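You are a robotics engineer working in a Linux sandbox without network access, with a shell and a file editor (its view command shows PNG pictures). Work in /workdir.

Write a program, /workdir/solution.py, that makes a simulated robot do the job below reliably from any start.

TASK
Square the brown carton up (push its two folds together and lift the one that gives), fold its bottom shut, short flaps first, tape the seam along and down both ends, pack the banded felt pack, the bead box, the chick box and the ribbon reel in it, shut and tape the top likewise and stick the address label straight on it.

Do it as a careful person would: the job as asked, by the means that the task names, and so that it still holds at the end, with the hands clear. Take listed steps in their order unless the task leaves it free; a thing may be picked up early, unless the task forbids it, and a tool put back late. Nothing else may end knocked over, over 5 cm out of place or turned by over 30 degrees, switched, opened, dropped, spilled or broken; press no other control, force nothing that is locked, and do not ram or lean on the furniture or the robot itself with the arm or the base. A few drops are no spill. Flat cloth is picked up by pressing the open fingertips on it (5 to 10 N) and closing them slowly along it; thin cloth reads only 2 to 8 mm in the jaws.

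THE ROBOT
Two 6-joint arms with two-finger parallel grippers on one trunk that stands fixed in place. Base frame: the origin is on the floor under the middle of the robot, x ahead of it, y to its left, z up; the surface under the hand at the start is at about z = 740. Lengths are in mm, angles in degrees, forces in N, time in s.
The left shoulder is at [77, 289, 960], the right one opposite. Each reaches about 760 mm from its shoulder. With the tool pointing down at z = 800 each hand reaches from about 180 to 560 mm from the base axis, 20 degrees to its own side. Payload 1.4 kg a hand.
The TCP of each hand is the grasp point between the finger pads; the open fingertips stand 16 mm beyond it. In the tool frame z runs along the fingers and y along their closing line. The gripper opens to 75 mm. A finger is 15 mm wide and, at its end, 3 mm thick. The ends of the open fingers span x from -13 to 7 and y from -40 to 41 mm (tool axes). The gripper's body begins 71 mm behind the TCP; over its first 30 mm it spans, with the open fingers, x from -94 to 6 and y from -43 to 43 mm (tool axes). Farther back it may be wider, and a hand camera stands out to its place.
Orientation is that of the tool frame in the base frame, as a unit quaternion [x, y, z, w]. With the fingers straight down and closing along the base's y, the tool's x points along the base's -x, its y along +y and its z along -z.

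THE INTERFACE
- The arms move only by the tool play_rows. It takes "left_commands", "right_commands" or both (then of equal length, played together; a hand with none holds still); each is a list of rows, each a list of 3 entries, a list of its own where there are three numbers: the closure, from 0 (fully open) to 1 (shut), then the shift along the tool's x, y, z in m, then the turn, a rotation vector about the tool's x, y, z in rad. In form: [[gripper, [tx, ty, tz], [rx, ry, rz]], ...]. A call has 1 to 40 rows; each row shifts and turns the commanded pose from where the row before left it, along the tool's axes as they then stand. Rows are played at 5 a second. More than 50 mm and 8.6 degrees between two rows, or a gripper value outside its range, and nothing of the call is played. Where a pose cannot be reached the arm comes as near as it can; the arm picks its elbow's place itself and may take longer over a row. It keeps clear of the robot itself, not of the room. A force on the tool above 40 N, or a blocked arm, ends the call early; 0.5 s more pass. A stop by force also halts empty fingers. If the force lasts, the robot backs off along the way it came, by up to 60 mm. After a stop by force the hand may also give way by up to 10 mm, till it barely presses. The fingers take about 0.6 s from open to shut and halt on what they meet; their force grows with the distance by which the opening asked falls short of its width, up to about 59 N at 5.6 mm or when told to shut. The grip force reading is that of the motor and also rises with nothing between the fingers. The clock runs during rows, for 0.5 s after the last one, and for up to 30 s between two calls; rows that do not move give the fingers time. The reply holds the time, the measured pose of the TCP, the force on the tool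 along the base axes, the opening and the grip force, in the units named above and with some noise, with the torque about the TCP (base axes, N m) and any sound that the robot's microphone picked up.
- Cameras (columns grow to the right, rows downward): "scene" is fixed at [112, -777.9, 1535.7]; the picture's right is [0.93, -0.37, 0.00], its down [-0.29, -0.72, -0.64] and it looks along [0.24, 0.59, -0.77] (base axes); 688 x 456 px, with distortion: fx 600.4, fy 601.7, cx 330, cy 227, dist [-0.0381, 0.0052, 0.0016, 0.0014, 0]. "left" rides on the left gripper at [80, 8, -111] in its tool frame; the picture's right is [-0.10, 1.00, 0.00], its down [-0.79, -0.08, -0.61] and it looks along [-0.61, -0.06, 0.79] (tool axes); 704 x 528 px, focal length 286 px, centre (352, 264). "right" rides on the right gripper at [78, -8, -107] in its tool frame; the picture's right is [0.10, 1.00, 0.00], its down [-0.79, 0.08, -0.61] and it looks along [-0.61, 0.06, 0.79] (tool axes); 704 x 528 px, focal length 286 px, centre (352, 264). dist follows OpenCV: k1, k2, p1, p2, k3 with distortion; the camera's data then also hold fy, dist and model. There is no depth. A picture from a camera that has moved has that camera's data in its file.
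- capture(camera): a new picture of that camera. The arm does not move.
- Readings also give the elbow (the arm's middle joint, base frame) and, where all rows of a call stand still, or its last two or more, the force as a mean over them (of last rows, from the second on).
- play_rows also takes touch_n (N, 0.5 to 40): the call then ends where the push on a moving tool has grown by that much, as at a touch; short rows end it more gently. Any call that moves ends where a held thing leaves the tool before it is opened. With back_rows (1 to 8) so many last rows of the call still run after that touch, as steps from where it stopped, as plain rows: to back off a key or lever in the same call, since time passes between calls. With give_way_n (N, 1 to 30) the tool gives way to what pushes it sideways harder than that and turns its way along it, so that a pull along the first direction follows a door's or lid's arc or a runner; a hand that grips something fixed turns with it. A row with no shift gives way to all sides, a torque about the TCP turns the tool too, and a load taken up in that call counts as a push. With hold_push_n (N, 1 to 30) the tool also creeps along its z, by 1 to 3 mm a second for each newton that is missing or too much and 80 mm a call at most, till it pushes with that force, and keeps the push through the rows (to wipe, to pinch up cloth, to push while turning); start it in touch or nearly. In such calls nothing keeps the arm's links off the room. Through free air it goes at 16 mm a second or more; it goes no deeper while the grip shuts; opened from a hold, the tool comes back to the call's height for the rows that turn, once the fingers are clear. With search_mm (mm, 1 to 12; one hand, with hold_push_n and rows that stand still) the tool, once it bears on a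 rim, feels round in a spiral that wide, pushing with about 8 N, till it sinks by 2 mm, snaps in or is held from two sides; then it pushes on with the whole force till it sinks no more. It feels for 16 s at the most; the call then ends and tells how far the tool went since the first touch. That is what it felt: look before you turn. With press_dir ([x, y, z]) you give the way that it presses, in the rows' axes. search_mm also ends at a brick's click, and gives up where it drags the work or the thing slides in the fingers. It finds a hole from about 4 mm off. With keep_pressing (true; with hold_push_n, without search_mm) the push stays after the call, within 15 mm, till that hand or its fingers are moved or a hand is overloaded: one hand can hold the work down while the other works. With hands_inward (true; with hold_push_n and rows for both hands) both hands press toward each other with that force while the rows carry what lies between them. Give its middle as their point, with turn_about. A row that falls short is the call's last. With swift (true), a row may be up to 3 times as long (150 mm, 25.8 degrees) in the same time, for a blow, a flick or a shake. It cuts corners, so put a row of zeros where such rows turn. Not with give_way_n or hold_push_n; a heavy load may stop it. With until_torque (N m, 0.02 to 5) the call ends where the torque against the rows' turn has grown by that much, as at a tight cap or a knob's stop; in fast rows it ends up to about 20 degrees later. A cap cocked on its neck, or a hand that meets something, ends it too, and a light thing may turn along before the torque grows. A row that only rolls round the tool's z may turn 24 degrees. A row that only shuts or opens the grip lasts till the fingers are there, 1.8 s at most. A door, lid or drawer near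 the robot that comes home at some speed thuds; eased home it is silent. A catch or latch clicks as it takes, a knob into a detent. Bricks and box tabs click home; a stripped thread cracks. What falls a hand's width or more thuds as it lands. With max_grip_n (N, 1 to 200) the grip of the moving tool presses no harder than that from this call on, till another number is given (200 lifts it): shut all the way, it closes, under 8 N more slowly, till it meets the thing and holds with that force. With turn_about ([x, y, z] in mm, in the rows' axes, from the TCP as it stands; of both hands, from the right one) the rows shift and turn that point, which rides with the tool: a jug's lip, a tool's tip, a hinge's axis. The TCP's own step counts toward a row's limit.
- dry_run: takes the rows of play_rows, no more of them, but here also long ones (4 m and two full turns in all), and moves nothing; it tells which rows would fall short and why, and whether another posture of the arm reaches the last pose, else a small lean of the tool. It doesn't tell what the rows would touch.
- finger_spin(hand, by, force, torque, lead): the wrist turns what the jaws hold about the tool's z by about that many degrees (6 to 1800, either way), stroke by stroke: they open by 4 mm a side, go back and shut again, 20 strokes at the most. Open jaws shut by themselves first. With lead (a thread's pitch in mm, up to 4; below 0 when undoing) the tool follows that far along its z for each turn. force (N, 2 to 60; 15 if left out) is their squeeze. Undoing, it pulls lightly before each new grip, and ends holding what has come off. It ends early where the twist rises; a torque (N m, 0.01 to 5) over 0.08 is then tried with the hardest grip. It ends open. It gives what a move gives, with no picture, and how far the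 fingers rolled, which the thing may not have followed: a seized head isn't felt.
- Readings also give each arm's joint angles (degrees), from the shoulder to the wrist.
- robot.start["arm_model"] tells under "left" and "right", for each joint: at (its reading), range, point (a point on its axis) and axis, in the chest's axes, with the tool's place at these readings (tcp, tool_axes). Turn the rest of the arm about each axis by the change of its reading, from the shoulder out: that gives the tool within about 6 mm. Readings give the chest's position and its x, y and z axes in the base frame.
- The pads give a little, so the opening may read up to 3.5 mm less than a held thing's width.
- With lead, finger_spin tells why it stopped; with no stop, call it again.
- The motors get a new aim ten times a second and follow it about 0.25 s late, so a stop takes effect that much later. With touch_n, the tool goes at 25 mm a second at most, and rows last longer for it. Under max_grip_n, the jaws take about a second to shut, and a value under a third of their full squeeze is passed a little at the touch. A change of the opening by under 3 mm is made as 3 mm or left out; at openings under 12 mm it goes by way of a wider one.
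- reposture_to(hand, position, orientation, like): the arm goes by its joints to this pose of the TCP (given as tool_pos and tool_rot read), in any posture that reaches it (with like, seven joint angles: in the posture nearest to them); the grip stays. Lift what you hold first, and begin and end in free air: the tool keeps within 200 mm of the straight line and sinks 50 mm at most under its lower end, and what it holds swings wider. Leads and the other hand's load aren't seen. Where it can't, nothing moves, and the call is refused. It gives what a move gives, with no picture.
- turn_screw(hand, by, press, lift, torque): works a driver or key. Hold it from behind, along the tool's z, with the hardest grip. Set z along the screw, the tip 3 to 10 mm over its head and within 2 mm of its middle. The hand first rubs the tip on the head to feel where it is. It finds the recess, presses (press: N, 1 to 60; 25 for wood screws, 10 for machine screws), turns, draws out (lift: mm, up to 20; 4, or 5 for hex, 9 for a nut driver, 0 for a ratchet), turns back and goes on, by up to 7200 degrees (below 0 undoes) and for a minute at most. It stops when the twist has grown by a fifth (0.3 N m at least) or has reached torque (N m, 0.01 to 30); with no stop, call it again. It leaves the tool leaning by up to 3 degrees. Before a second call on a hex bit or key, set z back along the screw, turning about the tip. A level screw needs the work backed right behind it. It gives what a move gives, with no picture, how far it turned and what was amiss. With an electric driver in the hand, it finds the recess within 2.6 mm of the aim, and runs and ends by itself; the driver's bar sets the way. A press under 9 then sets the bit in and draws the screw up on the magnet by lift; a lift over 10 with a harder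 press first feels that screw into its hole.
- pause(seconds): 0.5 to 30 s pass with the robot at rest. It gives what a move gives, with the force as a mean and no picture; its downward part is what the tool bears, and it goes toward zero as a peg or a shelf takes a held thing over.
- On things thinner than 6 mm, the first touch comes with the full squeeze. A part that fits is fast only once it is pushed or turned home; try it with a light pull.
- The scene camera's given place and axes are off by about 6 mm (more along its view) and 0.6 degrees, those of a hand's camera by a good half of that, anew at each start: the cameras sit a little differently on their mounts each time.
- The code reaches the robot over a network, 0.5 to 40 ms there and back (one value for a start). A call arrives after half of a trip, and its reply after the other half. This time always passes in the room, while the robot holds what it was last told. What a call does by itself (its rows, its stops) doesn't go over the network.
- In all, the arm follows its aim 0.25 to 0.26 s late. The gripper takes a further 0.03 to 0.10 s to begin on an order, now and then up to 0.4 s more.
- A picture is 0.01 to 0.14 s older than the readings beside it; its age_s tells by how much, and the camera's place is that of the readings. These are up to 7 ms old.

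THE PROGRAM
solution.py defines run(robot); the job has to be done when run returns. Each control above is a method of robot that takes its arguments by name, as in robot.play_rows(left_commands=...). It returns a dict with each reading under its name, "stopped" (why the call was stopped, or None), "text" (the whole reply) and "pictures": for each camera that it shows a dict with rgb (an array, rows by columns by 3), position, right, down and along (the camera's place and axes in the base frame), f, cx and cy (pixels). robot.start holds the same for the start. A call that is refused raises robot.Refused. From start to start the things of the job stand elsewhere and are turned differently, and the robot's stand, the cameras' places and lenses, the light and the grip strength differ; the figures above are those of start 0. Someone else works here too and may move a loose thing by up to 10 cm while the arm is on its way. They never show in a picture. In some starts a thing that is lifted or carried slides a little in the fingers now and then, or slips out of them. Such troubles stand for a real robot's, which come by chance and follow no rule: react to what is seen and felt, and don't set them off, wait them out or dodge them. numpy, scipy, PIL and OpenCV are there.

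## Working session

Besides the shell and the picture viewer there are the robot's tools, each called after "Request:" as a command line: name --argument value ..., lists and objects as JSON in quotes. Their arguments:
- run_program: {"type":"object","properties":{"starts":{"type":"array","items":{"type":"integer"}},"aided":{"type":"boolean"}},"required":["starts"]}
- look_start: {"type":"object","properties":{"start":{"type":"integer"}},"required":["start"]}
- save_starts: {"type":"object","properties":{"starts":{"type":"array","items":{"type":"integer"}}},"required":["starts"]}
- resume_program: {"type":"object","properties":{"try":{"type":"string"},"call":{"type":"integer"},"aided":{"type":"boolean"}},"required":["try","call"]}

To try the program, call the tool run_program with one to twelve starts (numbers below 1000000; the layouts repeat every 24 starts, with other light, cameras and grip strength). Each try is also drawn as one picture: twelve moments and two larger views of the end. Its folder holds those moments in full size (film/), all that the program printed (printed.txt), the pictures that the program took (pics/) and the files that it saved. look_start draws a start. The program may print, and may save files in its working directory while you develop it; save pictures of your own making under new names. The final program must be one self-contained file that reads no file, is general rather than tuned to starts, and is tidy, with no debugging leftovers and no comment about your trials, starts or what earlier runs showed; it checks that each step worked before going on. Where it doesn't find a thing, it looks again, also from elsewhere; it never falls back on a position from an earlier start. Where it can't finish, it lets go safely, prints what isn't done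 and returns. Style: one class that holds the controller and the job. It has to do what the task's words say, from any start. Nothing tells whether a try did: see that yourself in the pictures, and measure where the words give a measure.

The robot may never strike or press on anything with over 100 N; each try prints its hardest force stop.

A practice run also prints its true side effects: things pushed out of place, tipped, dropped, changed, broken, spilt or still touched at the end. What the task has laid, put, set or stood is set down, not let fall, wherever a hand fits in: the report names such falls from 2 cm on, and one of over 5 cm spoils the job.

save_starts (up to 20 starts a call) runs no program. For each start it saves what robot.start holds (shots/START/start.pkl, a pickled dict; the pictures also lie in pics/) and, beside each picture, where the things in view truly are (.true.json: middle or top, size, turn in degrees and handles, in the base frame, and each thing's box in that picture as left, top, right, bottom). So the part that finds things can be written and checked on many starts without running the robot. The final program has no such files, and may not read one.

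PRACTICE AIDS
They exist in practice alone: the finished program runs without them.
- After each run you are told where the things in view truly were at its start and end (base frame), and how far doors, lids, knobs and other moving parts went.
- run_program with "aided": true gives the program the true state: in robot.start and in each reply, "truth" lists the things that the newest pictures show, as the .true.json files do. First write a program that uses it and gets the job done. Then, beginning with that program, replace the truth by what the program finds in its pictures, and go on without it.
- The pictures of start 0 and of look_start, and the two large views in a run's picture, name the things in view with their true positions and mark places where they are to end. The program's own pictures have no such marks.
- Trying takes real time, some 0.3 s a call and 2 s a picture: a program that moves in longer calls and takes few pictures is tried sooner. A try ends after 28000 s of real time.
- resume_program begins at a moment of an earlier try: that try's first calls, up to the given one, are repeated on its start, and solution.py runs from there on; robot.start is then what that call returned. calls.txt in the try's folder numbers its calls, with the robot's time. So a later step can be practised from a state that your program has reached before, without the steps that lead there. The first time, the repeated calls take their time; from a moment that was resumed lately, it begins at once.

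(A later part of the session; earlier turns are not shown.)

```bash
cd /workdir; cat src/30_control.py
```

```text
class Packer:
    """The controller of both arms, and the job."""

    def __init__(self, robot):
        self.robot = robot
        self.reading = robot.start
        self.random = np.random.default_rng(0)
        self.calibration = {hand: np.zeros(15) for hand in SIDE}
        self.error = dict(self.calibration)
        self.white, self.places = {}, {}
        self.box = self.bends = self.corner = self.work = self.gun_home = self.gun_in_hand = self.gun_sight = self.way_back = None
        self.last_seen, self.lost, self.attempt, self.cramped = (None, None), [], 0, False
        self.aim = {hand: self.angles(hand) for hand in SIDE}
        self.sag = {hand: np.zeros(6) for hand in SIDE}
        self.opening = {hand: STROKE for hand in SIDE}
        self.held = dict.fromkeys(SIDE)
        self.load = dict.fromkeys(SIDE, NO_LOAD)
        self.blocks = {"table": (vec(500, 0, TABLE - 100), np.eye(3), vec(900, 1200, 100)),
                       "beam": (vec(50, 0, 820), np.eye(3), vec(115, 495, 55)), "mast": (vec(-20, 0, 1200), np.eye(3), vec(45, 45, 340))}

    # ------------------------------------------------------------------ kinematics

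    def angles(self, hand):
        """The arm's joint angles as they read now."""
        axes = Rotation.from_quat(self.reading[hand + "_tool_rot"]).as_matrix()
        fine = inverse(hand, np.array(self.reading[hand + "_tool_pos"], float), axes)
        coarse = np.delete(np.array(self.reading[hand + "_joint angles"], float), 2)
        return fine if np.abs(fine - coarse).max() < 1 else coarse

    def pose(self, hand, q=None, point=(0, 0, 0)):
        """Where a point of the tool truly is, and the tool's axes, at these joint readings or now."""
        q = self.angles(hand) if q is None else q
        position, axes = forward(hand, q + offsets(q, self.error[hand]))[:2]
        return position + self.error[hand][6:9] + apply(axes, point), axes

    def solve(self, hand, place, axes, point=(0, 0, 0)):
        """Joint readings that bring a point of the tool to a place."""
        position = place - apply(axes, point) - self.error[hand][6:9]
        q = inverse(hand, position, np.broadcast_to(axes, position.shape + (3,)))
        return q - offsets(q - self.error[hand][:6], self.error[hand])

    def jacobian(self, hand, q, point):
        """The point's motion (m) for a radian of each joint, one joint a row."""
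        position, axes, (shoulder, elbow, wrist, neck), link = forward(hand, q + offsets(q, self.error[hand]))
        place, side, across = position + apply(axes, point), SIDE[hand], link[..., 1]
        joints = ((-side * Z, vec(60, 300 * side, 0)), (across, shoulder), (across, elbow), (across, wrist),
                  (-side * link[..., 0], neck), (-side * axes[..., 2], neck))
        return np.stack([np.cross(axis, place - origin) for axis, origin in joints], -2) / 1000

    def loaded(self, hand, q, force, point):
        """The aim at which the soft arm stands at q while the point pushes with the force."""
        return q + np.degrees(apply(self.jacobian(hand, q, point), force) / STIFFNESS)

    def push(self, hand, point):
        """The force with which a point of the tool pushes, from how far the joints have given way."""
        q = self.angles(hand)
        weight = 1 / vec(6, 6, 6, 1, 1, 1)
        torque = STIFFNESS * np.radians(self.aim[hand] - self.sag[hand] - q)
        return np.linalg.lstsq(weight[:, None] * self.jacobian(hand, q, point), weight * torque, rcond=None)[0]

    # ------------------------------------------------------------------ planning

    def balls(self, hand, q, opening=None):
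        """Centres and radii of the balls that fill the hand, its load and the arm."""
        position, axes, (shoulder, elbow, wrist, neck), link = forward(hand, q + offsets(q, self.error[hand]))
        local = np.vstack([hand_balls(self.opening[hand] if opening is None else opening), self.load[hand]])
        arm = [neck + link @ vec(-63, 0, 0), neck + link @ vec(-55, 0, -45), wrist]
        arm += [wrist + (elbow - wrist) * share for share in (0.2, 0.4, 0.6, 0.8, 1)]
        arm += [elbow + (shoulder - elbow) * share for share in (0.25, 0.5)]
        centres = np.concatenate([position[..., None, :] + local[:, :3] @ np.swapaxes(axes, -1, -2),
                                  np.stack(arm, -2)], -2)
        return centres + self.error[hand][6:9], np.r_[local[:, 3], 36, 32, 42, [38] * 5, 40, 40]

    def clearance(self, hand, q, blocks, opening=None, touching=False):
        """The least gap to the blocks and to the robot; if the fingertips touch, the load may, and less counts as much near them.

        The robot keeps its hands off its beam as if they were open.
        """
        centres, radii = self.balls(hand, q, opening)
        gaps = block_gaps(centres, blocks) - radii
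        if touching:
            behind = 16 - hand_balls(0)[:, 2]
            fingers = gaps[..., :len(behind)]
            fingers[...] = np.where(behind < 5, 25, fingers * np.maximum(50 / behind, 1))
            gaps[..., len(behind):-10] = 25
        elbow, middle = centres[..., -3:-2, :], centres[..., -1:, :]
        upper_arm = elbow + (middle - elbow) * vec(0.8, 1.2, 1.6, 2, 2)[:, None] - times((0, 0, 0, 0, 55), Z)
        tips = self.pose(hand, q[..., None, :], OPEN_TIPS)[0]
        other_shoulder = vec(60, -300 * SIDE[hand], 0) + times((905, 960, 1015), Z)
        return np.min([gaps.min(-1), block_gaps(tips, [self.blocks["beam"]]).min(-1) - 5,
                       ball_gaps((centres[..., :-8, :], radii[:-8]), (upper_arm, np.full(5, 55))),
                       ball_gaps((centres, radii), (other_shoulder, np.full(3, 85)))], 0)

    def arms_gap(self, hand, q, other_q, opening=None, other_opening=None):
        return ball_gaps(self.balls(hand, q, opening), self.balls(OTHER[hand], other_q, other_opening))

    def surroundings(self, *without):
        return [block for name, block in self.blocks.items() if not name.startswith(without)]

    def within_reach(self, *without):
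        """The surroundings for a hand that has to go as far out as it can; what stands at the back leans away from it."""
        centre, axes, half = self.blocks["back"]
        return self.surroundings("back", *without) + [(centre + 70 * X, axes, half)]

    def forget(self, *names):
        self.blocks = {name: block for name, block in self.blocks.items() if not name.startswith(names)}

    def plan(self, hand, knots, point, opening, beside=None, rigid=False, touching=False):
        """The best way through knots, each of which offers many poses for a point of the tool.

        A knot is a dict of place, axes, blocks and, if need be, force and dislike. A rigid way takes the same one
        of the poses at every knot. The other arm stands at beside, or goes through it knot by knot.
        """
        found = []
        for knot in knots:
            q = self.solve(hand, knot["place"], knot["axes"], point).reshape(-1, 6)
            room = np.minimum(margin(q), margin(self.loaded(hand, q, knot.get("force", 0 * Z), point)))
            found.append((q, np.where(room > 1.5, np.maximum(14 - room, 0) ** 2 / 25 + knot.get("dislike", 0), np.inf)))
        able = np.isfinite(sum(cost for _, cost in found)) if rigid else True
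        total, trail = None, []
        for number, (knot, (q, cost)) in enumerate(zip(knots, found)):
            index = np.flatnonzero(able & np.isfinite(cost))
            gap = self.clearance(hand, q[index], knot["blocks"], opening, touching)
            index, cost = index[gap > 0], (cost[index] + np.maximum(22 - gap, 0) ** 3 / 700)[gap > 0]
            if beside is not None:
                other = beside["q"][number] if isinstance(beside, dict) else beside
                gap = self.arms_gap(hand, q[index], other, opening, beside["opening"] if isinstance(beside, dict) else None)
                index, cost = index[gap > ARMS_APART], (cost + np.maximum(55 - gap, 0) ** 2 / 150)[gap > ARMS_APART]
            if not len(index):
                return None
            before = np.zeros(len(index), int)
            if total is not None:
                last, last_q = trail[-1][:2]
                a, b = q[index], last_q
                step = ((a * a).sum(1)[:, None] + (b * b).sum(1) - 2 * a @ b.T) / 300
                step = np.where(index[:, None] == last, step, np.inf if rigid else step + step ** 2 / 8 + 0.3) + total
                before, cost = step.argmin(1), cost + step.min(1)
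            total = cost
            trail.append((index, q[index], before))
            if rigid:
                able = np.isin(np.arange(len(q)), index)
        choice, indices, way = total.argmin(), [], []
        for index, q, before in trail[::-1]:
            indices, way, choice = [index[choice]] + indices, [q[choice]] + way, before[choice]
        force = np.array([knot.get("force", 0 * Z) for knot in knots])
        return dict(q=np.array(way), aims=self.loaded(hand, np.array(way), force, point), index=indices[0],
                    cost=total.min(), opening=opening)

    def plan_one(self, hand, what, knots, point, opening, **manner):
        way = self.plan(hand, knots, point, opening, self.angles(OTHER[hand]), **manner)
        if way is None:
            raise NoWay(f"the {hand} hand finds no way to {what}")
        return way

    def plan_both(self, what, tasks):
        """Ways for both hands that keep clear of each other; a task holds the arguments of plan."""
        pairs = []
        for hand in SIDE:
            first = self.plan(hand, **tasks[hand])
            second = first and self.plan(OTHER[hand], beside=first, **tasks[OTHER[hand]])
            if second:
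                pairs.append({hand: first, OTHER[hand]: second})
        if not pairs:
            raise NoWay(f"the hands find no way to {what}")
        return min(pairs, key=lambda pair: sum(way["cost"] for way in pair.values()))

    def route(self, hand, goal, other_q, blocks, opening):
        """Knots of a way through free air from where the arm is to the goal, or None."""

        def gaps(q):
            return np.minimum(self.clearance(hand, q, blocks, opening), self.arms_gap(hand, q, other_q, opening) - ARMS_APART + 15)

        def way_out(q):
            position, axes = self.pose(hand, q)
            ends = self.solve(hand, position + 55 * np.vstack([-axes[:, 2], Z, unit(self.random.normal(size=(60, 3)))]), axes)
            room = np.minimum(gaps(q + (ends - q) * vec(0.15, 0.3, 0.5, 1)[:, None, None]), 40).sum(0)
            return ends[np.argmax(np.where(margin(ends) > min(3, margin(q)), room, -np.inf))] if gaps(q) < 28 else q

        def rate(vias):
            knots = np.concatenate([np.broadcast_to(first, (len(vias), 1, 6)), vias, np.broadcast_to(last, (len(vias), 1, 6))], 1)
            legs = np.diff(knots, axis=1)
            gap = gaps(knots[:, :-1, None] + legs[:, :, None] * np.linspace(0, 1, 10, endpoint=False)[:, None])
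            length = np.linalg.norm(legs * vec(2, 2, 1.5, 1, 1, 0.7), axis=-1)
            crowding = (np.maximum(35 - gap, 0) ** 2).mean(2) * (length + 3) / 150
            return (length + crowding).sum(1) + 30 * np.maximum(least + 8 - gap.min((1, 2)), 0)

        start = self.angles(hand)
        if gaps(blend([start, goal], np.linspace(0, 1, 60))).min() > min(28, gaps(np.array([start, goal])).min() - 1):
            return np.array([goal])
        first, last = way_out(start), way_out(goal)
        least = min(10, gaps(np.array([first, last])).min() - 8)
        for attempt in range(6):
            vias = blend([first, last], vec(0.25, 0.5, 0.75))
            for spread in (22 + 8 * attempt, 20, 14, 14, 9, 9, 6, 6, 4):
                noise = self.random.normal(size=(32, 3, 6)) * 0.6 + self.random.normal(size=(32, 1, 6)) * 0.8
                noise *= self.random.random((32, 3, 1)) * (self.random.random((32, 1, 6)) < 0.7)
                trials = np.clip(np.vstack([[vias], vias + spread * noise]), LOWEST + 5, HIGHEST - 5)
                vias = trials[rate(trials).argmin()]
            knots = np.vstack([first, vias, last])
            if gaps(blend(knots, np.linspace(0, 4, 150))).min() > least:
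                return np.vstack([knots, goal])
        return None

    # ------------------------------------------------------------------ moving

    def call(self, name, **arguments):
        reply = getattr(self.robot, name)(**arguments)
        self.reading = {**self.reading, "heard": None, **reply}
        return reply

    def play(self, ways, openings=None, mm=10.0, deg=3.0, **manner):
        """Take the arms' aims through knots, knot by knot together; tells whether they got through."""
        for hand in ways:
            self.opening[hand] = (openings or {}).get(hand, self.opening[hand])
        knots = {hand: np.vstack([self.aim[hand], way]) for hand, way in ways.items()}
        count = max(len(way) for way in knots.values()) - 1
        fine = np.linspace(0, count, 24 * count + 1)
        effort = np.full(len(fine) - 1, 1e-4)
        for hand, way in knots.items():
            q = blend(way, fine * (len(way) - 1) / count)
            position, axes = forward(hand, q)[:2]
            effort = np.max([effort, np.linalg.norm(np.diff(position, axis=0), axis=1) / mm,
                             angle_between(axes[1:], axes[:-1]) / deg, np.abs(np.diff(q, axis=0)).max(1) / 10], 0)
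        effort = np.r_[0, np.cumsum(effort)]
        steps = np.interp(np.linspace(0, effort[-1], int(np.ceil(effort[-1])) + 1), effort, fine)
        first = 0
        while first < len(steps) - 1:
            commands, ends = {}, {}
            for hand, way in knots.items():
                q = np.vstack([self.aim[hand], blend(way, steps[first + 1:first + 41] * (len(way) - 1) / count)])
                commands[hand + "_commands"], ends[hand] = self.rows(hand, q), q[-1]
            reading = self.call("play_rows", **commands, **manner)
            if not reading["stopped"] and not any("out of reach" in key for key in reading):
                self.aim.update(ends)
                first += 40
                continue
            self.aim = {hand: self.angles(hand) for hand in SIDE}
            self.set_commands()
            slip = re.search(r"row (\d+) \((\w+) hand\): the held thing left", reading["stopped"] or "")
            if not slip or self.held.get(slip.group(2)):
                if slip:
                    name = self.lose(slip.group(2))
                    self.lost += [name] * (name in self.places)
                    raise Trouble(f"the {name} has slipped out of the fingers")
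                return False
            first += int(slip.group(1)) - 1
        return True

    def rest(self, hand, q):
        """The aims at which an arm stands at these joint angles without pushing."""
        if self.held[hand] and self.held[hand][0] == "gun":
            point, held = self.gun_in_hand
            return within_ranges(self.loaded(hand, q, GUN_WEIGHT * Z, point + held @ GUN_MASS))
        return within_ranges(q + self.sag[hand])

    def set_commands(self):
        """Rows count from the commanded pose, which isn't known after a stop: command both arms to stay where they are."""
        for hand in SIDE:
            aim = self.rest(hand, self.angles(hand))
            position, axes = forward(hand, aim)[:2]
            with suppress(self.robot.Refused):
                reading = self.call("reposture_to", hand=hand, position=position.tolist(), like=np.insert(aim, 2, 0).tolist(),
                                    orientation=Rotation.from_matrix(axes).as_quat().tolist())
                self.aim[hand] = self.angles(hand) if reading["stopped"] else aim

    def rows(self, hand, q):
        """Rows of play_rows that lead through these joint angles."""
        position, axes = forward(hand, q)[:2]
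        back = np.swapaxes(axes[:-1], 1, 2)
        shifts = apply(back, np.diff(position, axis=0)) / 1000
        turns = Rotation.from_matrix(back @ axes[1:]).as_rotvec()
        closure = float(1 - self.opening[hand] / STROKE)
        return [[closure, s.tolist(), t.tolist()] for s, t in zip(shifts, turns)]

    def hold(self, hand, name, grip=None, load=NO_LOAD):
        """Note what a hand has taken; the grip is the thing's pose in the tool's frame, the load its balls."""
        self.held[hand], self.load[hand] = (name, grip), load
        self.forget(name)

    def lose(self, hand):
        """Note that a hand is empty again and tell what it held, which counts as being where it was till it has been seen."""
        name, _ = self.held[hand] or (None, None)
        self.held[hand], self.load[hand] = None, NO_LOAD
        if name in self.places:
            self.note(name, self.places[name])
        return name

    def let_go(self, hand, opening):
        self.lose(hand)
        self.jaws(hand, opening, max_grip_n=200)

    def jaws(self, hand, opening, **manner):
        """Open or shut the jaws and tell how wide they stand."""
        self.opening[hand] = opening
        row = [float(1 - opening / STROKE), [0, 0, 0], [0, 0, 0]]
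        return self.call("play_rows", **{hand + "_commands": [row] * 2}, **manner)[hand + "_grip_width"]

    def travel(self, goals, openings=None, blocks=None, mm=40.0, deg=7.5):
        """Take one arm or both through free air to new joint angles."""
        blocks = blocks or self.surroundings()
        openings = {hand: (openings or {}).get(hand, self.opening[hand]) for hand in goals}
        widest = {hand: max(openings[hand], self.opening[hand]) for hand in goals}
        for order in (list(goals), list(goals)[::-1])[:len(goals)]:
            places, ways = {hand: self.angles(hand) for hand in SIDE}, {}
            for hand in order:
                ways[hand] = self.route(hand, goals[hand], places[OTHER[hand]], blocks, widest[hand])
                places[hand] = goals[hand]
            if all(way is not None for way in ways.values()):
                break
        else:
            raise NoWay("there is no free way for the arms")
        moves = [{hand: way} for hand, way in ways.items()]
        if len(ways) == 2:
            both = [blend(np.vstack([self.aim[hand], ways[hand]]), np.linspace(0, len(ways[hand]), 40)) for hand in SIDE]
            if self.arms_gap("left", *both, widest["left"], widest["right"]).min() > ARMS_APART:
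                moves = [ways]
        for move in moves:
            if not self.play(move, openings, mm, deg):
                raise Trouble("an arm was stopped on its way")

    def lift_off(self, hand, shift):
        position, axes = self.pose(hand)
        self.play({hand: self.solve(hand, position + np.array([10 * Z, shift]), axes) + self.sag[hand]}, mm=15)

    def draw_back(self, hand):
        """Ease an arm and take it out of what it was at: back along its fingers, then up."""
        position, axes = self.pose(hand)
        way = self.solve(hand, position + np.vstack([0 * Z, 25 * (Z - axes[:, 2]) + times(range(0, 200, 25), Z)]), axes)
        clear = self.clearance(hand, way, self.surroundings()) > 25
        last = np.argmax(np.r_[clear[:-1] | (margin(way[1:]) < 2), True])
        self.play({hand: self.rest(hand, way[:last + 1])}, mm=15)

    def park(self, *hands):
        goals = {hand: PARKED for hand in hands if np.abs(self.aim[hand] - PARKED).max() > 2}
        if goals:
            self.travel(goals)

    def arrive(self, ways, blocks=None):
        """Travel to the first knots of planned ways and learn how far the arms sag there."""
        self.travel({hand: way["q"][0] + self.sag[hand] for hand, way in ways.items()},
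                    {hand: way["opening"] for hand, way in ways.items()}, blocks)
        for hand in ways:
            self.sag[hand] += 0.7 * (self.aim[hand] - self.angles(hand) - self.sag[hand])

    def best_hand(self, planner):
        """The cheaper of the two hands' ways."""
        ways = {hand: planner(hand) for hand in SIDE}
        hand = min(SIDE, key=lambda hand: ways[hand]["cost"] if ways[hand] else np.inf)
        return {hand: ways[hand]}

    def begin(self, name, planner):
        ways = planner()
        if not all(ways.values()):
            raise NoWay(f"the hands find no way to the {name}")
        self.park(*[hand for hand in SIDE if hand not in ways and not self.held[hand]])
        self.arrive(ways)
        return ways

    def approach(self, name, planner):
        """Go to the start of ways to a thing and look at it from there; tells the ways for where it is then."""
        ways = self.begin(name, planner)
        for _ in range(4):
            before = self.corners(name)
            if not self.glance(name, ways):
                if "carton" in name:
                    raise Trouble("the carton isn't where it was")
                self.locate(name)
            elif name == "carton":
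                return ways
            ways = self.begin(name, planner)
            if np.linalg.norm(self.corners(name) - before, axis=1).max() < 15:
                return ways
        raise Trouble(f"the {name} doesn't stay put")

    def settle(self, hand, q, mm=12.0, deg=4.0):
        """Go to joint angles and make up once for how far the arm falls short of them."""
        for _ in range(2):
            self.play({hand: [q + self.sag[hand]]}, mm=mm, deg=deg)
            self.sag[hand] = self.sag[hand] + 0.8 * (q - self.angles(hand))

    def follow(self, ways, knots, mm=8.0, deg=3.0, trim=None, opening=None):
        """Go through some knots of planned ways, with their forces."""
        aims = {hand: within_ranges(way["aims"][list(knots)] + self.sag[hand] + (trim or {}).get(hand, 0)) for hand, way in ways.items()}
        if not self.play(aims, None if opening is None else dict.fromkeys(ways, opening), mm, deg):
            raise Trouble("an arm was stopped at its work")

    def track(self, ways, knots, trim=None, gain=0.8, most=14.0, within=np.inf, **manner):
        """Follow planned ways knot by knot, making up for forces that differ from the planned ones.

        A knot is tried up to three times, till the fingertips have come within some distance of it.
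        """
        trim = trim or {hand: np.zeros(6) for hand in ways}
        for number in knots:
            for _ in range(3):
                self.follow(ways, [number], trim=trim, **manner)
                for hand, way in ways.items():
                    if np.linalg.norm(self.push(hand, TIP)) < most:
                        trim[hand] = trim[hand] + gain * (way["q"][number] - self.angles(hand))
                if all(np.linalg.norm(self.pose(hand, point=TIP)[0] - self.pose(hand, way["q"][number], TIP)[0]) < within
                       for hand, way in ways.items()):
                    break
        return trim
```

```bash
cd /workdir; cat x3.py drv_all.py; cat solution.py; cat /tmp/m1.py; cat rs.sh
```

```text
from dev import *
def rep(g,W):
    for h,w in W.items():
        R=g.pose(h,w['q'])[1]; print('  ',h,'cost %.1f'%w['cost'],'margin %.0f'%margin(w['aims']).min(),'z',f2(R[0,:,2]),f2(R[-1,:,2]),'x',f2(R[0,:,0]),f2(R[-1,:,0]),'steps',f0(angle_between(R[1:],R[:-1])))
def errs(g,W,k): return ' '.join(f0(g.pose(h,None,TIP)[0]-g.pose(h,W[h]['q'][k],TIP)[0])+f1(g.push(h,TIP)) for h in W)
def stand(x,y,az,z=864): return A(x,y,z),frame(Z,-heading(az))
def carry(g,start,goal,roll,ends,fine=True):
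    t=time.time(); W=g.plan_carry(start,goal,roll,ends); rep(g,W); print('plan %.1f s'%(time.time()-t))
    g.arrive(W,g.surroundings()+[whole_carton(start,ends)]); n=len(W['left']['q'])
    for ks in ([[1,2]]+[[k] for k in range(3,n-2)]+[[n-2,n-1]] if fine else [list(range(1,n))]):
        g.follow(W,ks,mm=10,deg=3.5); c,B=g.true_box(); print(*[f0(B.T@(g.pose(h,None,TIP)[0]-c)) for h in SIDE],errs(g,W,ks[-1]),end=''); g.show()
def why(g,hand,knots,point,opening,beside=None,touching=False,rigid=False):
    "which knots have no pose, and the best margins"
    able=True
    for i,k in enumerate(knots):
        q=g.solve(hand,k['place'],k['axes'],point).reshape(-1,6); room=np.minimum(margin(q),margin(g.loaded(hand,q,k.get('force',0*Z),point))); room=np.where(np.isfinite(k.get('dislike',0)+room),room,-99)
        ok=room>1.5; gap=np.full(len(q),-99.); ag=gap.copy()
        if ok.any():
            gap[ok]=g.clearance(hand,q[ok],k['blocks'],opening,touching)
            if beside is not None: ag[ok]=g.arms_gap(hand,q[ok],beside['q'][i] if isinstance(beside,dict) else beside,opening)
        fin=(gap>0)&((ag>ARMS_APART) if beside is not None else True); able=able&fin if rigid else fin
        print('   knot',i,'reach',ok.sum(),'free',(gap>0).sum(),'apart',fin.sum(),'rigid',able.sum(),'margin %.0f gap %.0f arms %.0f'%(room.max(),gap.max(),ag[gap>0].max() if (gap>0).any() else -99),f0(q[room.argmax()]))
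def explain(g):
    "make plan print why it fails"
    old=g.plan
    def plan(hand,knots,point,opening,beside=None,rigid=False,touching=False):
        w=old(hand,knots,point,opening,beside,rigid,touching)
        if w is None: print(' no way',hand); why(g,hand,knots,point,opening,beside,touching,rigid)
        return w
    g.plan=plan
def fold(g,box,names,steps,others,mock=False,fine=True,watch=30,w=30,along={},back=True):
    "steps: (deg, r, force, rise)"
    K={h:[hook_knot(box,names[h],d,r,f,g.surroundings()+open_carton(box,others),w,along.get(h,0),up) for d,r,f,up in steps] for h in names}
    t=time.time(); W=g.plan_both('fold',{h:dict(knots=K[h],point=TIP,opening=w,touching=True) for h in SIDE}) if len(names)==2 else {h:g.plan_one(h,'fold',K[h],TIP,w,touching=True) for h in names}
    W={h:W[h] for h in SIDE if h in W}; rep(g,W); print('plan %.1f s'%(time.time()-t))
    g.arrive(W,g.surroundings()+open_carton(box,{**{n:0 for n in FLAPS},**others})); n=len(steps)
    for ks in ([[k] for k in range(1,n)] if fine else [list(range(1,n))]):
        g.follow(W,ks); k=ks[-1]; print(steps[k][0],errs(g,W,k),end=''); c,B=g.show()
        if not mock and (np.linalg.norm(c-box[0])>watch or abs(B[:,0]@box[1][:,1])>.25): return False
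    return True
SHORT={'left':'left','right':'right'}; LONG={'left':'far','right':'near'}
def press(g,box,names,steps,others,mock=False,watch=30,w=0):
    "steps: (deg, r, force)"
    K={h:[fold_knot(box,names[h],d,r,f,.25,g.surroundings()+open_carton(box,{**others,**{n:max(d,0) for n in names.values()}})) for d,r,f in steps] for h in names}
    t=time.time(); W=g.plan_both('fold',{h:dict(knots=K[h],point=TIP,opening=w,touching=True) for h in SIDE})
    W={h:W[h] for h in SIDE if h in W}; rep(g,W); print('plan %.1f s'%(time.time()-t))
    g.arrive(W,g.surroundings()+open_carton(box,{**{n:0 for n in FLAPS},**others})); n=len(steps)
    for k in g.track(W,range(1,n)):
        print(steps[k][0],errs(g,W,k),end=''); c,B=g.show()
        if not mock and (np.linalg.norm(c-box[0])>watch or abs(B[:,0]@box[1][:,1])>.25): return None
    return W
def look(g,hand,target,dist=260,name=None,dirs=None,blocks=None):
    cam=A(80,0,-111); view=apply(ATTITUDES,unit(A(-.12,0,1)))
    w=g.plan_one(hand,'look',[dict(place=target-dist*view,axes=ATTITUDES,blocks=blocks or g.surroundings(),dislike=0 if dirs is None else 30*(1-view@unit(dirs)))],cam,g.opening[hand])
    g.travel({hand:w['q'][0]},blocks=blocks); return g.snap(hand,name)
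def cross(b): return upright(b[0],b[1][:,[1,0,2]])
def lie(g,name=None,crosswise=False):
    "truth of a lying carton in lying() axes"
    c,B=g.show(name); z=B[:,2]*np.sign(B[0,2]); y=B[:,0 if crosswise else 1]; y=-y*np.sign(y[2]); return c,np.column_stack([np.cross(y,z),y,z])
def loud(g):
    old=g.arrive
    def arrive(W,*a):
        if all('cost' in w for w in W.values()): rep(g,W)
        old(W,*a)
    g.arrive=arrive
def inspect(g,name='i'):
    "dev: pictures of both ends and the top of the carton"
    c,B=g.box; x=B[:,0]; I=[]
    for hand,t,d,dist in(('right',c+x*113,-x-.75*Z,210),('left',c-x*113,x-.9*Z,200),('left',c+48*Z,-Z-.1*Y,230)):
        try:
            g.park(OTHER[hand]); I.append(look(g,hand,t,dist,None,d)['rgb'][...,::-1])
        except Trouble as e: print('inspect',e)
    if INRUN and I: cv2.imwrite(name+'.png',np.hstack(I))
def log_roll(g,hook=None):
    old=g.roll
    def roll(lane,along,height,tilt,*a,**k):
        if hook: hook(old,lane,along,height,tilt,a,k)
        m=old(lane,along,height,tilt,*a,**k); c,B=lane['box']; p=g.pose('right',None,g.gun_in_hand[0])[0]
        g.say('%4d %3d %3d'%(along,height,tilt),'at',f1(B.T@(p-c)),'F',f1(lane['force']),'sh',f0(lane['shift']),g.reading['heard']); return m
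    g.roll=roll
import sys; sys.path.insert(0,'/workdir')
from x3 import *
@guarded
def run(robot):
    g=Dev(robot,None,at=1) if robot else Blind(1); go(g)
import sys; sys.path.insert(0,'/workdir')
from x3 import *
@guarded
def run(robot):
    g=Dev(robot,None,at=(119,136,58)); loud(g); go(g,3,5)
import sys; sys.path.insert(0,'/workdir')
from x3 import *
import dev
for k in map(int,sys.argv[1:]):
    g=Blind(k); L=[]; g.say=lambda *a:L.append(a); acts=[]
    def wrap(n,info):
        f=getattr(g,n)
        def w(*a): 
            r=f(*a); acts.append(info(*a)); return r
        setattr(g,n,w)
    wrap('move_thing',lambda n,p:n.split()[0]+f0(g.places[n])); wrap('note',lambda n,p:'flat'+f0(p) if n=='flat carton' else '')
    t=time.time()
    try: go(g); r='OK'
    except Exception as e: r='FAIL after step %s: %s %s'%(L[-1][1] if L else None,e,[f.name for f in traceback.extract_tb(e.__traceback__)][2:7])
    print(k,r,'W',g.work,' '.join(a for a in acts if a),'t %.0f cpu %.0f'%(g.reading['t'],time.time()-t))
#!/bin/bash
# rs.sh RUN : short report
for d in /workdir/runs/$1_start*; do echo "--- ${d##*_}: $(grep '== step' $d/log.txt | tail -1 | cut -c1-50)"
grep -E 'survey|Trouble|FAIL|!!|label true|askew|False' $d/log.txt | grep -vE "heard': '[a-z, ]*'}|[0-9]  .'stops so far" | sed -E 's/; the commanded.*//; s/Trouble while trying to //; s/(survey).*/\1&/; s/survey(survey.*)/\1/' | awk '/survey/{gsub(/ \[[^]]*\]/,"")}1' | cut -c1-190 | uniq -c | sed 's/^ *1 //' | head -${2:-14}; done
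```

```bash
cd /workdir; cat runs/125_start58/log.txt | cut -c1-220 | head -70; sed -n 1,200p dev.py | cut -c1-220
```

```text
Trouble while trying to stand it bottom up: the hands find no way to the carton.
   left cost 7.4 margin 13 z [0.11 -0.62 -0.78] [0.11 -0.62 -0.78] x [-0.99 0.02 -0.15] [-0.99 0.02 -0.15] steps []
   right cost 4.8 margin 14 z [0.22 0.00 -0.97] [0.22 0.00 -0.97] x [-0.24 -0.97 -0.06] [-0.24 -0.97 -0.06] steps []
144 275.2    fit carton 2 x1 0.92 [350 -317 -0 2 -1 -1 -0 1 -0 -0 0 -3] d [-0 -0 -0]
144 275.2 BOX [348 -321 819] az87 x[-0.05 -1.00 -0.00]z[1.00 -0.05 -0.00] rw:93
          skew -86
   right cost 22.2 margin 9 z [0.31 0.55 -0.78] [0.05 0.44 -0.90] x [-0.33 0.83 0.45] [-0.38 0.84 0.38] steps [13 0 0 0 13 0]
147 285.0    fit carton 1 x1 0.93 [349 -318 -0 3 0 -1 -0 0 -0 -0 -0 -3] d [-1 -0 -0]
   left cost 5.9 margin 38 z [0.11 -0.62 -0.78] [0.11 -0.62 -0.78] x [-0.99 0.02 -0.15] [-0.99 0.02 -0.15] steps []
   right cost 3.7 margin 7 z [0.14 0.18 -0.97] [0.14 0.18 -0.97] x [-0.80 -0.55 -0.22] [-0.80 -0.55 -0.22] steps []
152 300.1    fit carton 2 x1 0.93 [354 -276 -4 1 1 -3 -0 1 2 -2 0 -4] d [-5 -8 -4]
152 300.1 BOX [351 -279 819] az68 x[-0.38 -0.93 0.00]z[0.93 -0.38 -0.00] rbf:1 rw:90
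          skew -87
   left cost 15.7 margin 32 z [0.10 -0.97 -0.24] [0.67 -0.54 -0.50] x [0.89 0.19 -0.41] [-0.39 0.31 -0.87] steps [0 0 0 19 19 19 19 19 0 0]
155 308.5    fit carton 1 x1 0.97 [352 -276 -2 1 1 -3 -0 2 2 -2 0 -3] d [-1 0 -2]
   left cost 5.0 margin 20 z [0.11 -0.62 -0.78] [0.11 -0.62 -0.78] x [-0.99 0.02 -0.15] [-0.99 0.02 -0.15] steps []
   right cost 2.2 margin 11 z [0.25 0.36 -0.90] [0.25 0.36 -0.90] x [-0.86 -0.34 -0.38] [-0.86 -0.34 -0.38] steps []
163 325.7    fit carton 2 x1 0.38 [444 -154 -4 12 5 3 6 1 1 -3 -0 1] d [18 0 -4]
163 325.7    fit carton 2 x11 0.49 [444 -154 -4 12 5 5 7 2 1 -3 -0 26] d [18 0 -4]
163 325.7    fit carton 2 x1 0.10 [344 -267 -2 2 1 -3 -0 1 2 -2 0 -4] d [-10 8 -2]
163 325.7    fit carton 2 x11 0.39 [524 -99 -33 46 11 -3 -0 1 -8 -2 36 -4] d [171 177 -33]
   left cost 8.2 margin 23 z [0.11 -0.62 -0.78] [0.11 -0.62 -0.78] x [-0.59 -0.67 0.45] [-0.59 -0.67 0.45] steps []
   right cost 3.6 margin 13 z [0.25 0.36 -0.90] [0.25 0.36 -0.90] x [-0.44 0.87 0.22] [-0.44 0.87 0.22] steps []
166 333.8    fit carton 2 x1 0.26 [462 -160 -13 9 2 -0 -5 -13 1 -3 -0 5] d [36 -6 -13]
166 333.8    fit carton 2 x11 0.26 [462 -177 -13 10 12 -6 8 -6 1 -3 -0 13] d [36 -23 -13]
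166 333.8    fit carton 2 x1 0.45 [353 -290 -12 -1 1 -3 -0 -10 2 1 0 -4] d [-1 -14 -12]
166 333.8    fit carton 2 x11 0.98 [337 -308 59 -13 0 1 4 1 2 -2 0 -6] d [-17 -32 59]
166 333.8 BOX [335 -314 817] az128 x[0.61 -0.79 -0.00]z[0.79 0.61 -0.00] bbf:-4 ftf:1 lbf:1 ltf:1 rw:79
          skew 90
   right cost 14.0 margin 13 z [0.25 0.36 -0.90] [0.31 0.55 -0.78] x [-0.82 0.58 0.01] [-0.55 0.77 0.32] steps [13 0 22 0 0 13]
169 343.3    fit carton 1 x1 0.92 [337 -308 1 -12 0 1 4 1 1 -2 0 -6] d [0 -0 1]
   left cost 5.8 margin 42 z [0.11 -0.62 -0.78] [0.11 -0.62 -0.78] x [-0.99 0.02 -0.15] [-0.99 0.02 -0.15] steps []
   right cost 3.7 margin 7 z [0.14 0.18 -0.97] [0.14 0.18 -0.97] x [-0.80 -0.55 -0.22] [-0.80 -0.55 -0.22] steps []
174 358.9    fit carton 2 x1 0.94 [328 -272 -3 -12 -2 2 4 -0 1 0 0 -7] d [16 -6 -3]
174 358.9 BOX [326 -277 818] az109 x[0.32 -0.95 -0.00]z[0.95 0.32 -0.00] bbf:-4 fbf:1 ftf:1 lbf:1 ltf:1 rbf:1 rw:79
          skew 90
Trouble while trying to stand it bottom up: the hands find no way to the carton.
   left cost 5.9 margin 36 z [0.11 -0.62 -0.78] [0.11 -0.62 -0.78] x [-0.99 0.02 -0.15] [-0.99 0.02 -0.15] steps []
   right cost 3.6 margin 7 z [0.14 0.18 -0.97] [0.14 0.18 -0.97] x [-0.80 -0.55 -0.22] [-0.80 -0.55 -0.22] steps []
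182 364.3    fit carton 2 x1 0.94 [330 -270 -0 -13 -2 1 4 1 1 1 0 -6] d [2 1 -0]
182 364.3 BOX [326 -277 818] az109 x[0.32 -0.95 -0.00]z[0.95 0.32 -0.00] bbf:-4 fbf:1 ftf:1 lbf:1 ltf:1 rbf:1 rw:79
          skew 90
   right cost 16.4 margin 10 z [0.31 0.55 -0.78] [0.11 0.62 -0.78] x [-0.55 0.77 0.32] [-0.36 0.75 0.55] steps [13 0 0 13 20 0]
185 372.8    fit carton 1 x1 0.91 [330 -271 -1 -12 -5 1 4 1 1 1 0 -6] d [0 -0 -1]
   left cost 5.2 margin 54 z [0.11 -0.62 -0.78] [0.11 -0.62 -0.78] x [-0.99 0.02 -0.15] [-0.99 0.02 -0.15] steps []
   right cost 2.8 margin 8 z [0.14 0.18 -0.97] [0.14 0.18 -0.97] x [-0.80 -0.55 -0.22] [-0.80 -0.55 -0.22] steps []
190 388.7    fit carton 2 x1 0.93 [319 -233 -1 -12 -2 2 4 0 1 0 0 -7] d [-0 -11 -1]
190 388.7    fit carton 2 x1 0.93 [319 -233 -16 -12 2 2 4 0 1 -0 0 -7] d [-11 38 -16]
190 388.7 BOX [317 -238 818] az93 x[0.05 -1.00 -0.00]z[1.00 0.05 -0.00] bbf:-4 fbf:1 ftf:1 lbf:1 ltf:1 rbf:1 rw:79
          skew 89
Trouble while trying to stand it bottom up: the hands find no way to the carton.
   left cost 5.4 margin 52 z [0.11 -0.62 -0.78] [0.11 -0.62 -0.78] x [-0.99 0.02 -0.15] [-0.99 0.02 -0.15] steps []
   right cost 3.1 margin 8 z [0.14 0.18 -0.97] [0.14 0.18 -0.97] x [-0.80 -0.55 -0.22] [-0.80 -0.55 -0.22] steps []
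198 394.0    fit carton 2 x1 0.93 [319 -233 -0 -12 1 2 4 -0 1 -0 0 -7] d [-0 -0 -0]
198 394.0 BOX [317 -238 818] az93 x[0.05 -1.00 -0.00]z[1.00 0.05 -0.00] bbf:-4 fbf:1 ftf:1 lbf:1 ltf:1 rbf:1 rw:79
          skew 89
   right cost 42.9 margin 4 z [0.11 0.62 -0.78] [-0.48 0.40 -0.78] x [-0.36 0.75 0.55] [-0.83 0.06 0.55] steps [0 0 20 20 20 0]
201 403.4    fit carton 1 x1 0.89 [319 -234 -1 -11 0 2 4 -0 1 -0 0 -7] d [0 -1 -1]
   left cost 4.7 margin 40 z [-0.11 -0.62 -0.78] [-0.11 -0.62 -0.78] x [-0.99 0.16 0.01] [-0.99 0.16 0.01] steps []
   right cost 2.2 margin 9 z [0.14 0.18 -0.97] [0.14 0.18 -0.97] x [-0.80 -0.55 -0.22] [-0.80 -0.55 -0.22] steps []
206 418.1    fit carton 2 x1 0.96 [328 -189 -1 -8 -0 2 4 -0 2 -0 0 -8] d [5 -5 -1]
206 418.1 BOX [325 -193 818] az76 x[-0.24 -0.97 0.00]z[0.97 -0.24 0.00] bbf:-4 fbf:1 lbf:1 ltf:1 rbf:1 rw:82
          skew -90
   left cost 25.3 margin 28 z [0.41 -0.85 -0.31] [0.58 -0.47 -0.67] x [0.79 0.51 -0.35] [-0.52 0.42 -0.74] steps [0 0 0 18 18 18 18 18 0 0]
209 426.3    fit carton 1 x1 0.98 [326 -187 0 -6 -0 2 4 1 3 -0 -1 -8] d [-1 1 0]
   left cost 5.0 margin 20 z [0.11 -0.62 -0.78] [0.11 -0.62 -0.78] x [-0.99 0.02 -0.15] [-0.99 0.02 -0.15] steps []
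   right cost 2.2 margin 11 z [0.25 0.36 -0.90] [0.25 0.36 -0.90] x [-0.86 -0.34 -0.38] [-0.86 -0.34 -0.38] steps []
217 442.8    fit carton 2 x1 0.41 [433 -131 -11 -6 -3 -9 1 1 -0 2 4 -0] d [7 23 -11]
217 442.8    fit carton 2 x11 0.48 [449 -104 4 -5 -3 -9 1 -18 -0 2 4 -0] d [23 50 4]
217 442.8    fit carton 2 x1 0.22 [354 -175 -20 7 -6 2 4 -5 2 -0 0 -9] d [26 14 -20]
"dev layer: truth, logging, resume"
import sys,os,glob,pickle,builtins,time,traceback
exec(compile(''.join(open(f).read() for f in sorted(glob.glob('/workdir/src/*.py'))),'/workdir/core.py','exec'))
open('/workdir/core.py','w').write(''.join(open(f).read() for f in sorted(glob.glob('/workdir/src/*.py'))))
A=vec
INRUN='/runs/' in os.getcwd(); _log=open('log.txt','w') if INRUN else sys.stdout
def print(*a,**k): builtins.print(*a,**k,file=_log,flush=True)
def f0(v): return '['+' '.join('%.0f'%x for x in np.ravel(v))+']'
def f1(v): return '['+' '.join('%.1f'%x for x in np.ravel(v))+']'
def f2(v): return '['+' '.join('%.2f'%x for x in np.ravel(v))+']'
CAL0={'left':(A(-0.52,0.84,-0.10,0.68,0.69,1.11),A(-2.13,-2.05,5.12),A(-0.30,-0.34,6.84,0.12,-0.18,-0.04)),'right':(A(0.65,0.14,0.44,-0.97,2.31,0.85),A(3.71,2.62,-2.31),A(11.12,1.28,-12.51,-0.02,-0.42,-0.07))}
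CAL1={'left':(A(-1.39,0.88,0,-1.26,-0.17,-0.90),A(-13.17,-8.39,0.87),A(-3.61,-3.27,-2.15,-0.24,0.17,0.02)),'right':(A(-0.08,-0.75,0.52,-5.53,0.48,0.76),A(-21.67,1.47,-0.17),A(-4.33,0.26,6.04,-0.08,-0.05,0.06))}
def load_state(run,call,start='*'):
    return pickle.load(open(glob.glob('/workdir/runs/%03d_start%s/state/%d.pk'%(run,start,call))[0],'rb'))
class Any:
    def __init__(s,v): s.v=v
    def __repr__(s): return "any"
    __array_ufunc__=None
    __lt__=__gt__=__le__=__ge__=lambda a,b:True
    __sub__=__add__=lambda a,b:a
class Mock:
    "kinematic stand-in for the robot"
    class Refused(Exception): pass
    def __init__(s,start): s.start=start; s.r=dict(start); s.P=None
    def play_rows(s,**kw):
        r={k:v for k,v in s.r.items() if 'reach' not in k}; r['stopped']=None; r['heard']=None
        for h in SIDE:
            for i,(g,t,w) in enumerate(kw.get(h+'_commands',[])):
                assert np.linalg.norm(t)<=.05 and np.linalg.norm(w)<=.1501,(t,w)
                p,R=s.P[h]; p=p+R@A(*t)*1000; R=R@Rotation.from_rotvec(w).as_matrix(); q=inverse(h,p,R)
                if (q<LOWEST-A(0,0,17,0,0,0)).any() or (q>HIGHEST).any(): r[h+' hand out of reach']=(i,f0(p),f0(q)); break
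                s.P[h]=(p,R); r[h+'_joint angles']=list(np.insert(q,2,0)); r[h+'_grip_width']=75*(1-g); r[h+'_tool_pos']=p; r[h+'_tool_rot']=Rotation.from_matrix(R).as_quat()
        r['t']+=.5+.2*max(len(kw.get(h+'_commands',[])) for h in SIDE); s.r=r; return r
    def pause(s,seconds): return s.r
    def reposture_to(s,hand,position,orientation,like):
        s.P[hand]=(A(*position),Rotation.from_quat(orientation).as_matrix()); return s.play_rows(**{hand+'_commands':[[1-s.r[hand+'_grip_width']/75,[0,0,0],[0,0,0]]]})
    def capture(s,camera): return dict(s.r,pictures={camera:pickle.load(open('/workdir/shots/1/start.pkl','rb'))['pictures'][camera]})
class Dev(Packer):
    def __init__(s,robot,cal=None,at=None):
        "at=(run,call): resume"
        if robot is None:
            if isinstance(at,tuple): st=load_state(*at); robot=Mock(st['reading'])
            else:
                import json; r=pickle.load(open('/workdir/shots/%d/start.pkl'%(at if at is not None else 1),'rb')); r['truth']=[t for j in glob.glob('/workdir/shots/%d/pics/*.true.json'%(at if at is not None else 1)) for
        super().__init__(robot); s.T={}; s.calls=0; s.mem={}; s.verbose=True
        if isinstance(at,tuple):
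            try: s.__dict__.update(load_state(*at))
            except IndexError:
                print('no state'); s.calls=at[1]
                for h in SIDE: s.opening[h]=s.reading[h+'_grip_width']
            s.reading=robot.start
            if s.gun_home is None and 'gun' in s.places: s.gun_home=s.places['gun']
            if s.__dict__.get('inland') is not None: s.corner=table_corner(s.inland>0)
            if 'holding' in s.__dict__: s.last_seen=s.box,s.bends; del s.holding
        for h,c in (cal or {}).items(): s.error[h]=s.calibration[h]=np.concatenate(c) if len(c)==3 else c
        if isinstance(robot,Mock): robot.P={h:forward(h,s.aim[h])[:2] for h in SIDE}
        s.heed(); s.dirty=False
    def heed(s):
        t=s.reading.get('truth') or []; s.T.update({x['name']:x for x in t}); s.fresh={x['name'] for x in t}
    def save(s):
        if INRUN and s.dirty:
            os.makedirs('state',exist_ok=True); d={k:v for k,v in s.__dict__.items() if k not in('robot','verbose','watch') and not callable(v)}; d['reading']={k:v for k,v in s.reading.items() if k!='pictures'}
            if 'after' in d: d['aim']={**d['aim'],**d.pop('after')}
            pickle.dump(d,open('state/%d.pk'%s.calls,'wb')); s.dirty=False
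    def call(s,name,**kw):
        r=super().call(name,**kw); s.calls+=1; s.heed(); s.dirty=True
        extra={k:v for k,v in r.items() if not k.startswith(('left_','right_','chest','left joints','right joints','stopped')) and k not in('t','stops so far','taken','text','truth','pictures','arm_model') and v}
        if extra.get('heard')=='rip': extra.pop('heard')
        if r.get('stopped') or extra: print('  !!',s.calls,(r.get('stopped') or '')[:200],extra)
        if name!='play_rows': s.save()
        return r
    def play(s,*a,**k):
        ok=super().play(*a,**k); s.save(); return ok
    def jaws(s,*a,**k):
        w=super().jaws(*a,**k); s.save(); return Any(w) if isinstance(s.robot,Mock) else w
    watch=False
    def follow(s,W,knots,*a,**k):
        knots=list(knots)
        for ks in([[n] for n in knots] if s.watch==2 else [knots]):
            super().follow(W,ks,*a,**k)
            if s.watch: print('k%d'%ks[-1],*[f0(s.pose(h,None,TIP)[0]-s.pose(h,W[h]['q'][ks[-1]],TIP)[0])+f0(s.push(h,TIP)) for h in SIDE if h in W],end=' '); s.show()
    def say(s,*a): print('%3d %5.1f'%(s.calls,s.reading['t']),*a)
    def snap(s,cam,name=None):
        pic=s.call('capture',camera=cam)['pictures'][cam]; s.save()
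        if name and INRUN: cv2.imwrite(name+'.png',pic['rgb'][...,::-1]); pickle.dump(dict(pic=pic,q={h:s.angles(h) for h in SIDE},truth=s.reading.get('truth')),open(name+'.pkl','wb'))
        return pic
    def flaps(s):
        return ' '.join('%s:%.0f'%(''.join(w[0] for w in n.split()[2:]),t['now']) for n,t in sorted(s.T.items()) if n in s.fresh and 'now' in t and abs(t['now'])>0.6 and 'back wall' not in n and 'left wall' not in n)
    def true_box(s):
        T=s.T; th=[T[k]['now'] for k in('brown carton left wall','brown carton right wall') if k in s.fresh]; th=th[0] if th else 90
        ct,st=cos(th),sin(th); M=[];W=[]
        wall={'front':A(-75*ct,75*st+1.75,0),'back':A(75*ct,-75*st-1.75,0),'left':A(-110-1.75*st,-1.75*ct,0),'right':A(110+1.75*st,1.75*ct,0)}
        for k,p in wall.items():
            nm='brown carton' if k=='front' else 'brown carton %s wall'%k
            if nm in s.fresh: M.append(p); W.append(T[nm]['centre'])
            for end,sg in(('top',1),('bottom',-1)):
                nm='brown carton %s %s flap'%(k,end)
                if nm in s.fresh: M.append(p+Z*sg*(48 if k in('front','back') else 44.9)); W.append(T[nm]['pivot'])
        if len(M)<3: return np.zeros(3),np.eye(3)
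        M,W=np.array(M),np.array(W,float); R=Rotation.align_vectors(W-W.mean(0),M-M.mean(0))[0].as_matrix()
        return W.mean(0)-R@M.mean(0),R
    def true_skew(s):
        c,B=s.true_box(); U=upright(c,B)[1]; th=[s.T[k]['now'] for k in('brown carton left wall','brown carton right wall') if k in s.fresh]; th=th[0] if th else 90
        d=U.T@B@A(-cos(th),sin(th),0); return arctan(d[0]*np.sign(d[1]),abs(d[1]))
    def show(s,name=None,cam='scene'):
        if name is not None: s.snap(cam,name)
        c,B=s.true_box(); s.say('BOX',f0(c),'az%.0f'%(arctan(B[1,0],B[0,0])%180),'' if abs(B[2,2])>.9995 else 'x'+f2(B[:,0])+'z'+f2(B[:,2]),s.flaps()); return c,B
    def true_flat(s):
        t=s.T['brown carton']; return A(*t['centre'][:2],740),turn(Z,t['yaw'])
    def true_gun(s):
        t=s.T['red tape gun']; G=turn(Z,t['yaw']); return A(*t['centre'])+G@A(141.5,-49.5,0),G
    def roll(s,lane,along,height,tilt,*a,**k):
        if isinstance(s.robot,Mock): lane['force']=0*Z; lane['shift']=0*Z
        miss=0*Z
        try: miss=super().roll(lane,along,height,tilt,*a,**k)
        except Trouble as e:
            if not(isinstance(s.robot,Mock) and 'ran off' in str(e)): raise
        if s.watch:
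            c,B=upright(*s.true_box()); B=B*A(-1,-1,1); p,R=s.pose('right',None,s.gun_in_hand[0]); G=R@s.gun_in_hand[1]; Gb=B.T@G
            slip=f0(G.T@(A(*s.T['red tape gun']['centre'])-p)-A(-141.5,49.5,0)) if 'red tape gun' in s.fresh else '?'
            s.say('%4d %3d %3d'%(along,height,tilt),'at',f0(B.T@(p-c)),'tau%.0f'%arctan(Gb[0,0],-Gb[2,0]),'F',f1(lane['force']),'sh',f0(lane['shift']),'slip',slip,'box',f0(B.T@(c-lane['box'][0])),'%.0f'%(arctan(B[1,0],B[
        if isinstance(s.robot,Mock): lane['heard'].append('snap' if along>120 and tilt>-41 else 'rip'); miss=0*Z
        return miss
    def view(s,hand):
        v=super().view(hand); s.save()
        if INRUN: pickle.dump(dict(pic=s.reading['pictures'][hand],hand=hand,q=s.angles(hand),truth=s.reading.get('truth')),open('v%03d.pkl'%s.calls,'wb')) if s.keep else 0
        return v
    keep=True
    def survey(s,V):
        s.verbose=False; r=super().survey(V); s.verbose=True
        s.say('survey',' '.join('%s %.2f %s;'%(n.split()[0],r[n],f0(p)) for n,p in s.places.items()))
        k=int(os.getcwd().split('start')[1])%24
        if min(r.values())>.5 and not truth_places(k): pickle.dump((s.calibration,dict(s.places),s.inland),open('/workdir/st/lay%d.pk'%k,'wb'))
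        return r
    def shows_inside(s,name,view):
        if isinstance(s.robot,Mock): return True
        r=super().shows_inside(name,view); s.say('inside',name,r); s.goods(); return r
    def on_top(s,views):
        if isinstance(s.robot,Mock): m=np.full((2,105,75),.38); m[:,:,26:49]=.6; m[:,24:80,5:43]=.05; return m
        return super().on_top(views)
    def see_label(s):
        r=super().see_label(); s.say('label seen',r if r is None else f1(r)); t=s.T.get('address label')
        if t and not isinstance(s.robot,Mock): c,B=upright(*s.true_box()); s.say('label true',f0(B.T@(A(*t['centre'])-c)),'yaw %.0f'%(t['yaw']-arctan(B[1,0],B[0,0])),t['foot_top_z'],'address label' in s.fresh)
        return r
    def best_fit(s,views,model,shifts,*a):
        r=super().best_fit(views,model,shifts,*a)
        if s.verbose: s.say('   fit',model['colour'],len(views),'x%d'%len(shifts),'%.2f'%r[0],f0(r[1]),'d',f0((r[1]-model['guess'])[:3]))
        return r
    def check_gun(s):
        if isinstance(s.robot,Mock): return
        try: super().check_gun()
        finally:
            p=s.reading['pictures']['right']; m=View('right',s.angles('right'),p,s.white['right']).mask('gun'); r=s.gun_sight
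            P,R=s.pose('right',None,s.gun_in_hand[0]); G=R@s.gun_in_hand[1]; t=s.T['red tape gun']
            s.say('gun iou %.3f area %d %d shift'%((m&r).sum()/(m|r).sum(),r.sum(),m.sum()),f1(np.argwhere(m).mean(0)-np.argwhere(r).mean(0)) if m.any() else '', 'true',f0(G.T@(A(*t['centre'])-P)-A(-141.5,49.5,0)))
    def stays(s,name,hand,q):
        if isinstance(s.robot,Mock): return True
        r=super().stays(name,hand,q); s.say('stays',name,r,f1(s.pose(hand,q)[1].T@(s.pose(hand)[0]-s.pose(hand,q)[0]))); return r
    def squaring(s,*a):
        W=super().squaring(*a)
        return {h:{**w,'aims':w['q']} for h,w in W.items()} if isinstance(s.robot,Mock) and len(a[1])>10 else W
    def glance(s,name,hands): return True if isinstance(s.robot,Mock) else super().glance(name,hands)
    def locate(s,name):
        if isinstance(s.robot,Mock): s.overview(s.corners(name).mean(0)); return
        try: return super().locate(name)
        finally:
            if name=='carton' and s.T: s.show(); print('          skew %.0f'%s.true_skew()) if abs(s.true_skew())>3 else 0
    def goods(s):
        c,B=upright(*s.true_box())
        s.say(*['%s %s %.0f%s;'%(n.split()[-2],f0(B.T@(A(*t['centre'])-c)+Z*(c[2]-740)),t['yaw']-arctan(B[1,0],B[0,0]),'' if n in s.fresh else '(old)') for n,t in s.T.items() if n.replace('banded ','') in GOODS])
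    def true_things(s):
        for n,t in s.T.items():
            if 'size' in t and 'centre' in t and 'carton' not in n and 'label' not in n and 'gun' not in n: s.blocks[n.replace('banded ','')]=(A(*t['centre']),turn(Z,t['yaw']),A(*t['size'])/2)
        if 'address label' in s.T:
            t=s.T['address label']; R=turn(Z,t['yaw']); s.blocks['feeder']=(A(*t['centre'][:2],778)+R@A(0,15,0),R,A(60,72,40))
def guarded(f):
    def run(robot):
        try: f(robot)
        except Exception as e: print('FAIL',repr(e),[(f.name,f.lineno) for f in traceback.extract_tb(e.__traceback__)][3:])
    return run

def truth_places(k):
    "places of a layout from the survey fits or the true files"
    import json
    f=glob.glob('/workdir/st/lay%d.pk'%k)
    if f: return pickle.load(open(f[0],'rb'))
    f=glob.glob('/workdir/runs/08[34]_start%d/fit.pk'%k)
    if f: E,R,_,inl=pickle.load(open(f[0],'rb')); return E,R,inl
class Blind(Dev):
    "mock with known places"
    def __init__(s,k): super().__init__(None,None,at=k%24); s.k=k; s.verbose=False
    def survey(s,V):
        E,R,inl=truth_places(s.k); s.corner=table_corner(inl>0); s.calibration=dict(E); s.error=dict(E)
        for n,p in R.items(): s.note(n,p)
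        return {}
def go(g,first=0,last=99):
    for i,f in list(enumerate(g.steps()))[first:last]:
        t=time.process_time(); g.achieve(*f); g.dirty=True; g.save(); g.say('== step',i,f[0],'cpu %.0f'%(time.process_time()-t))
```

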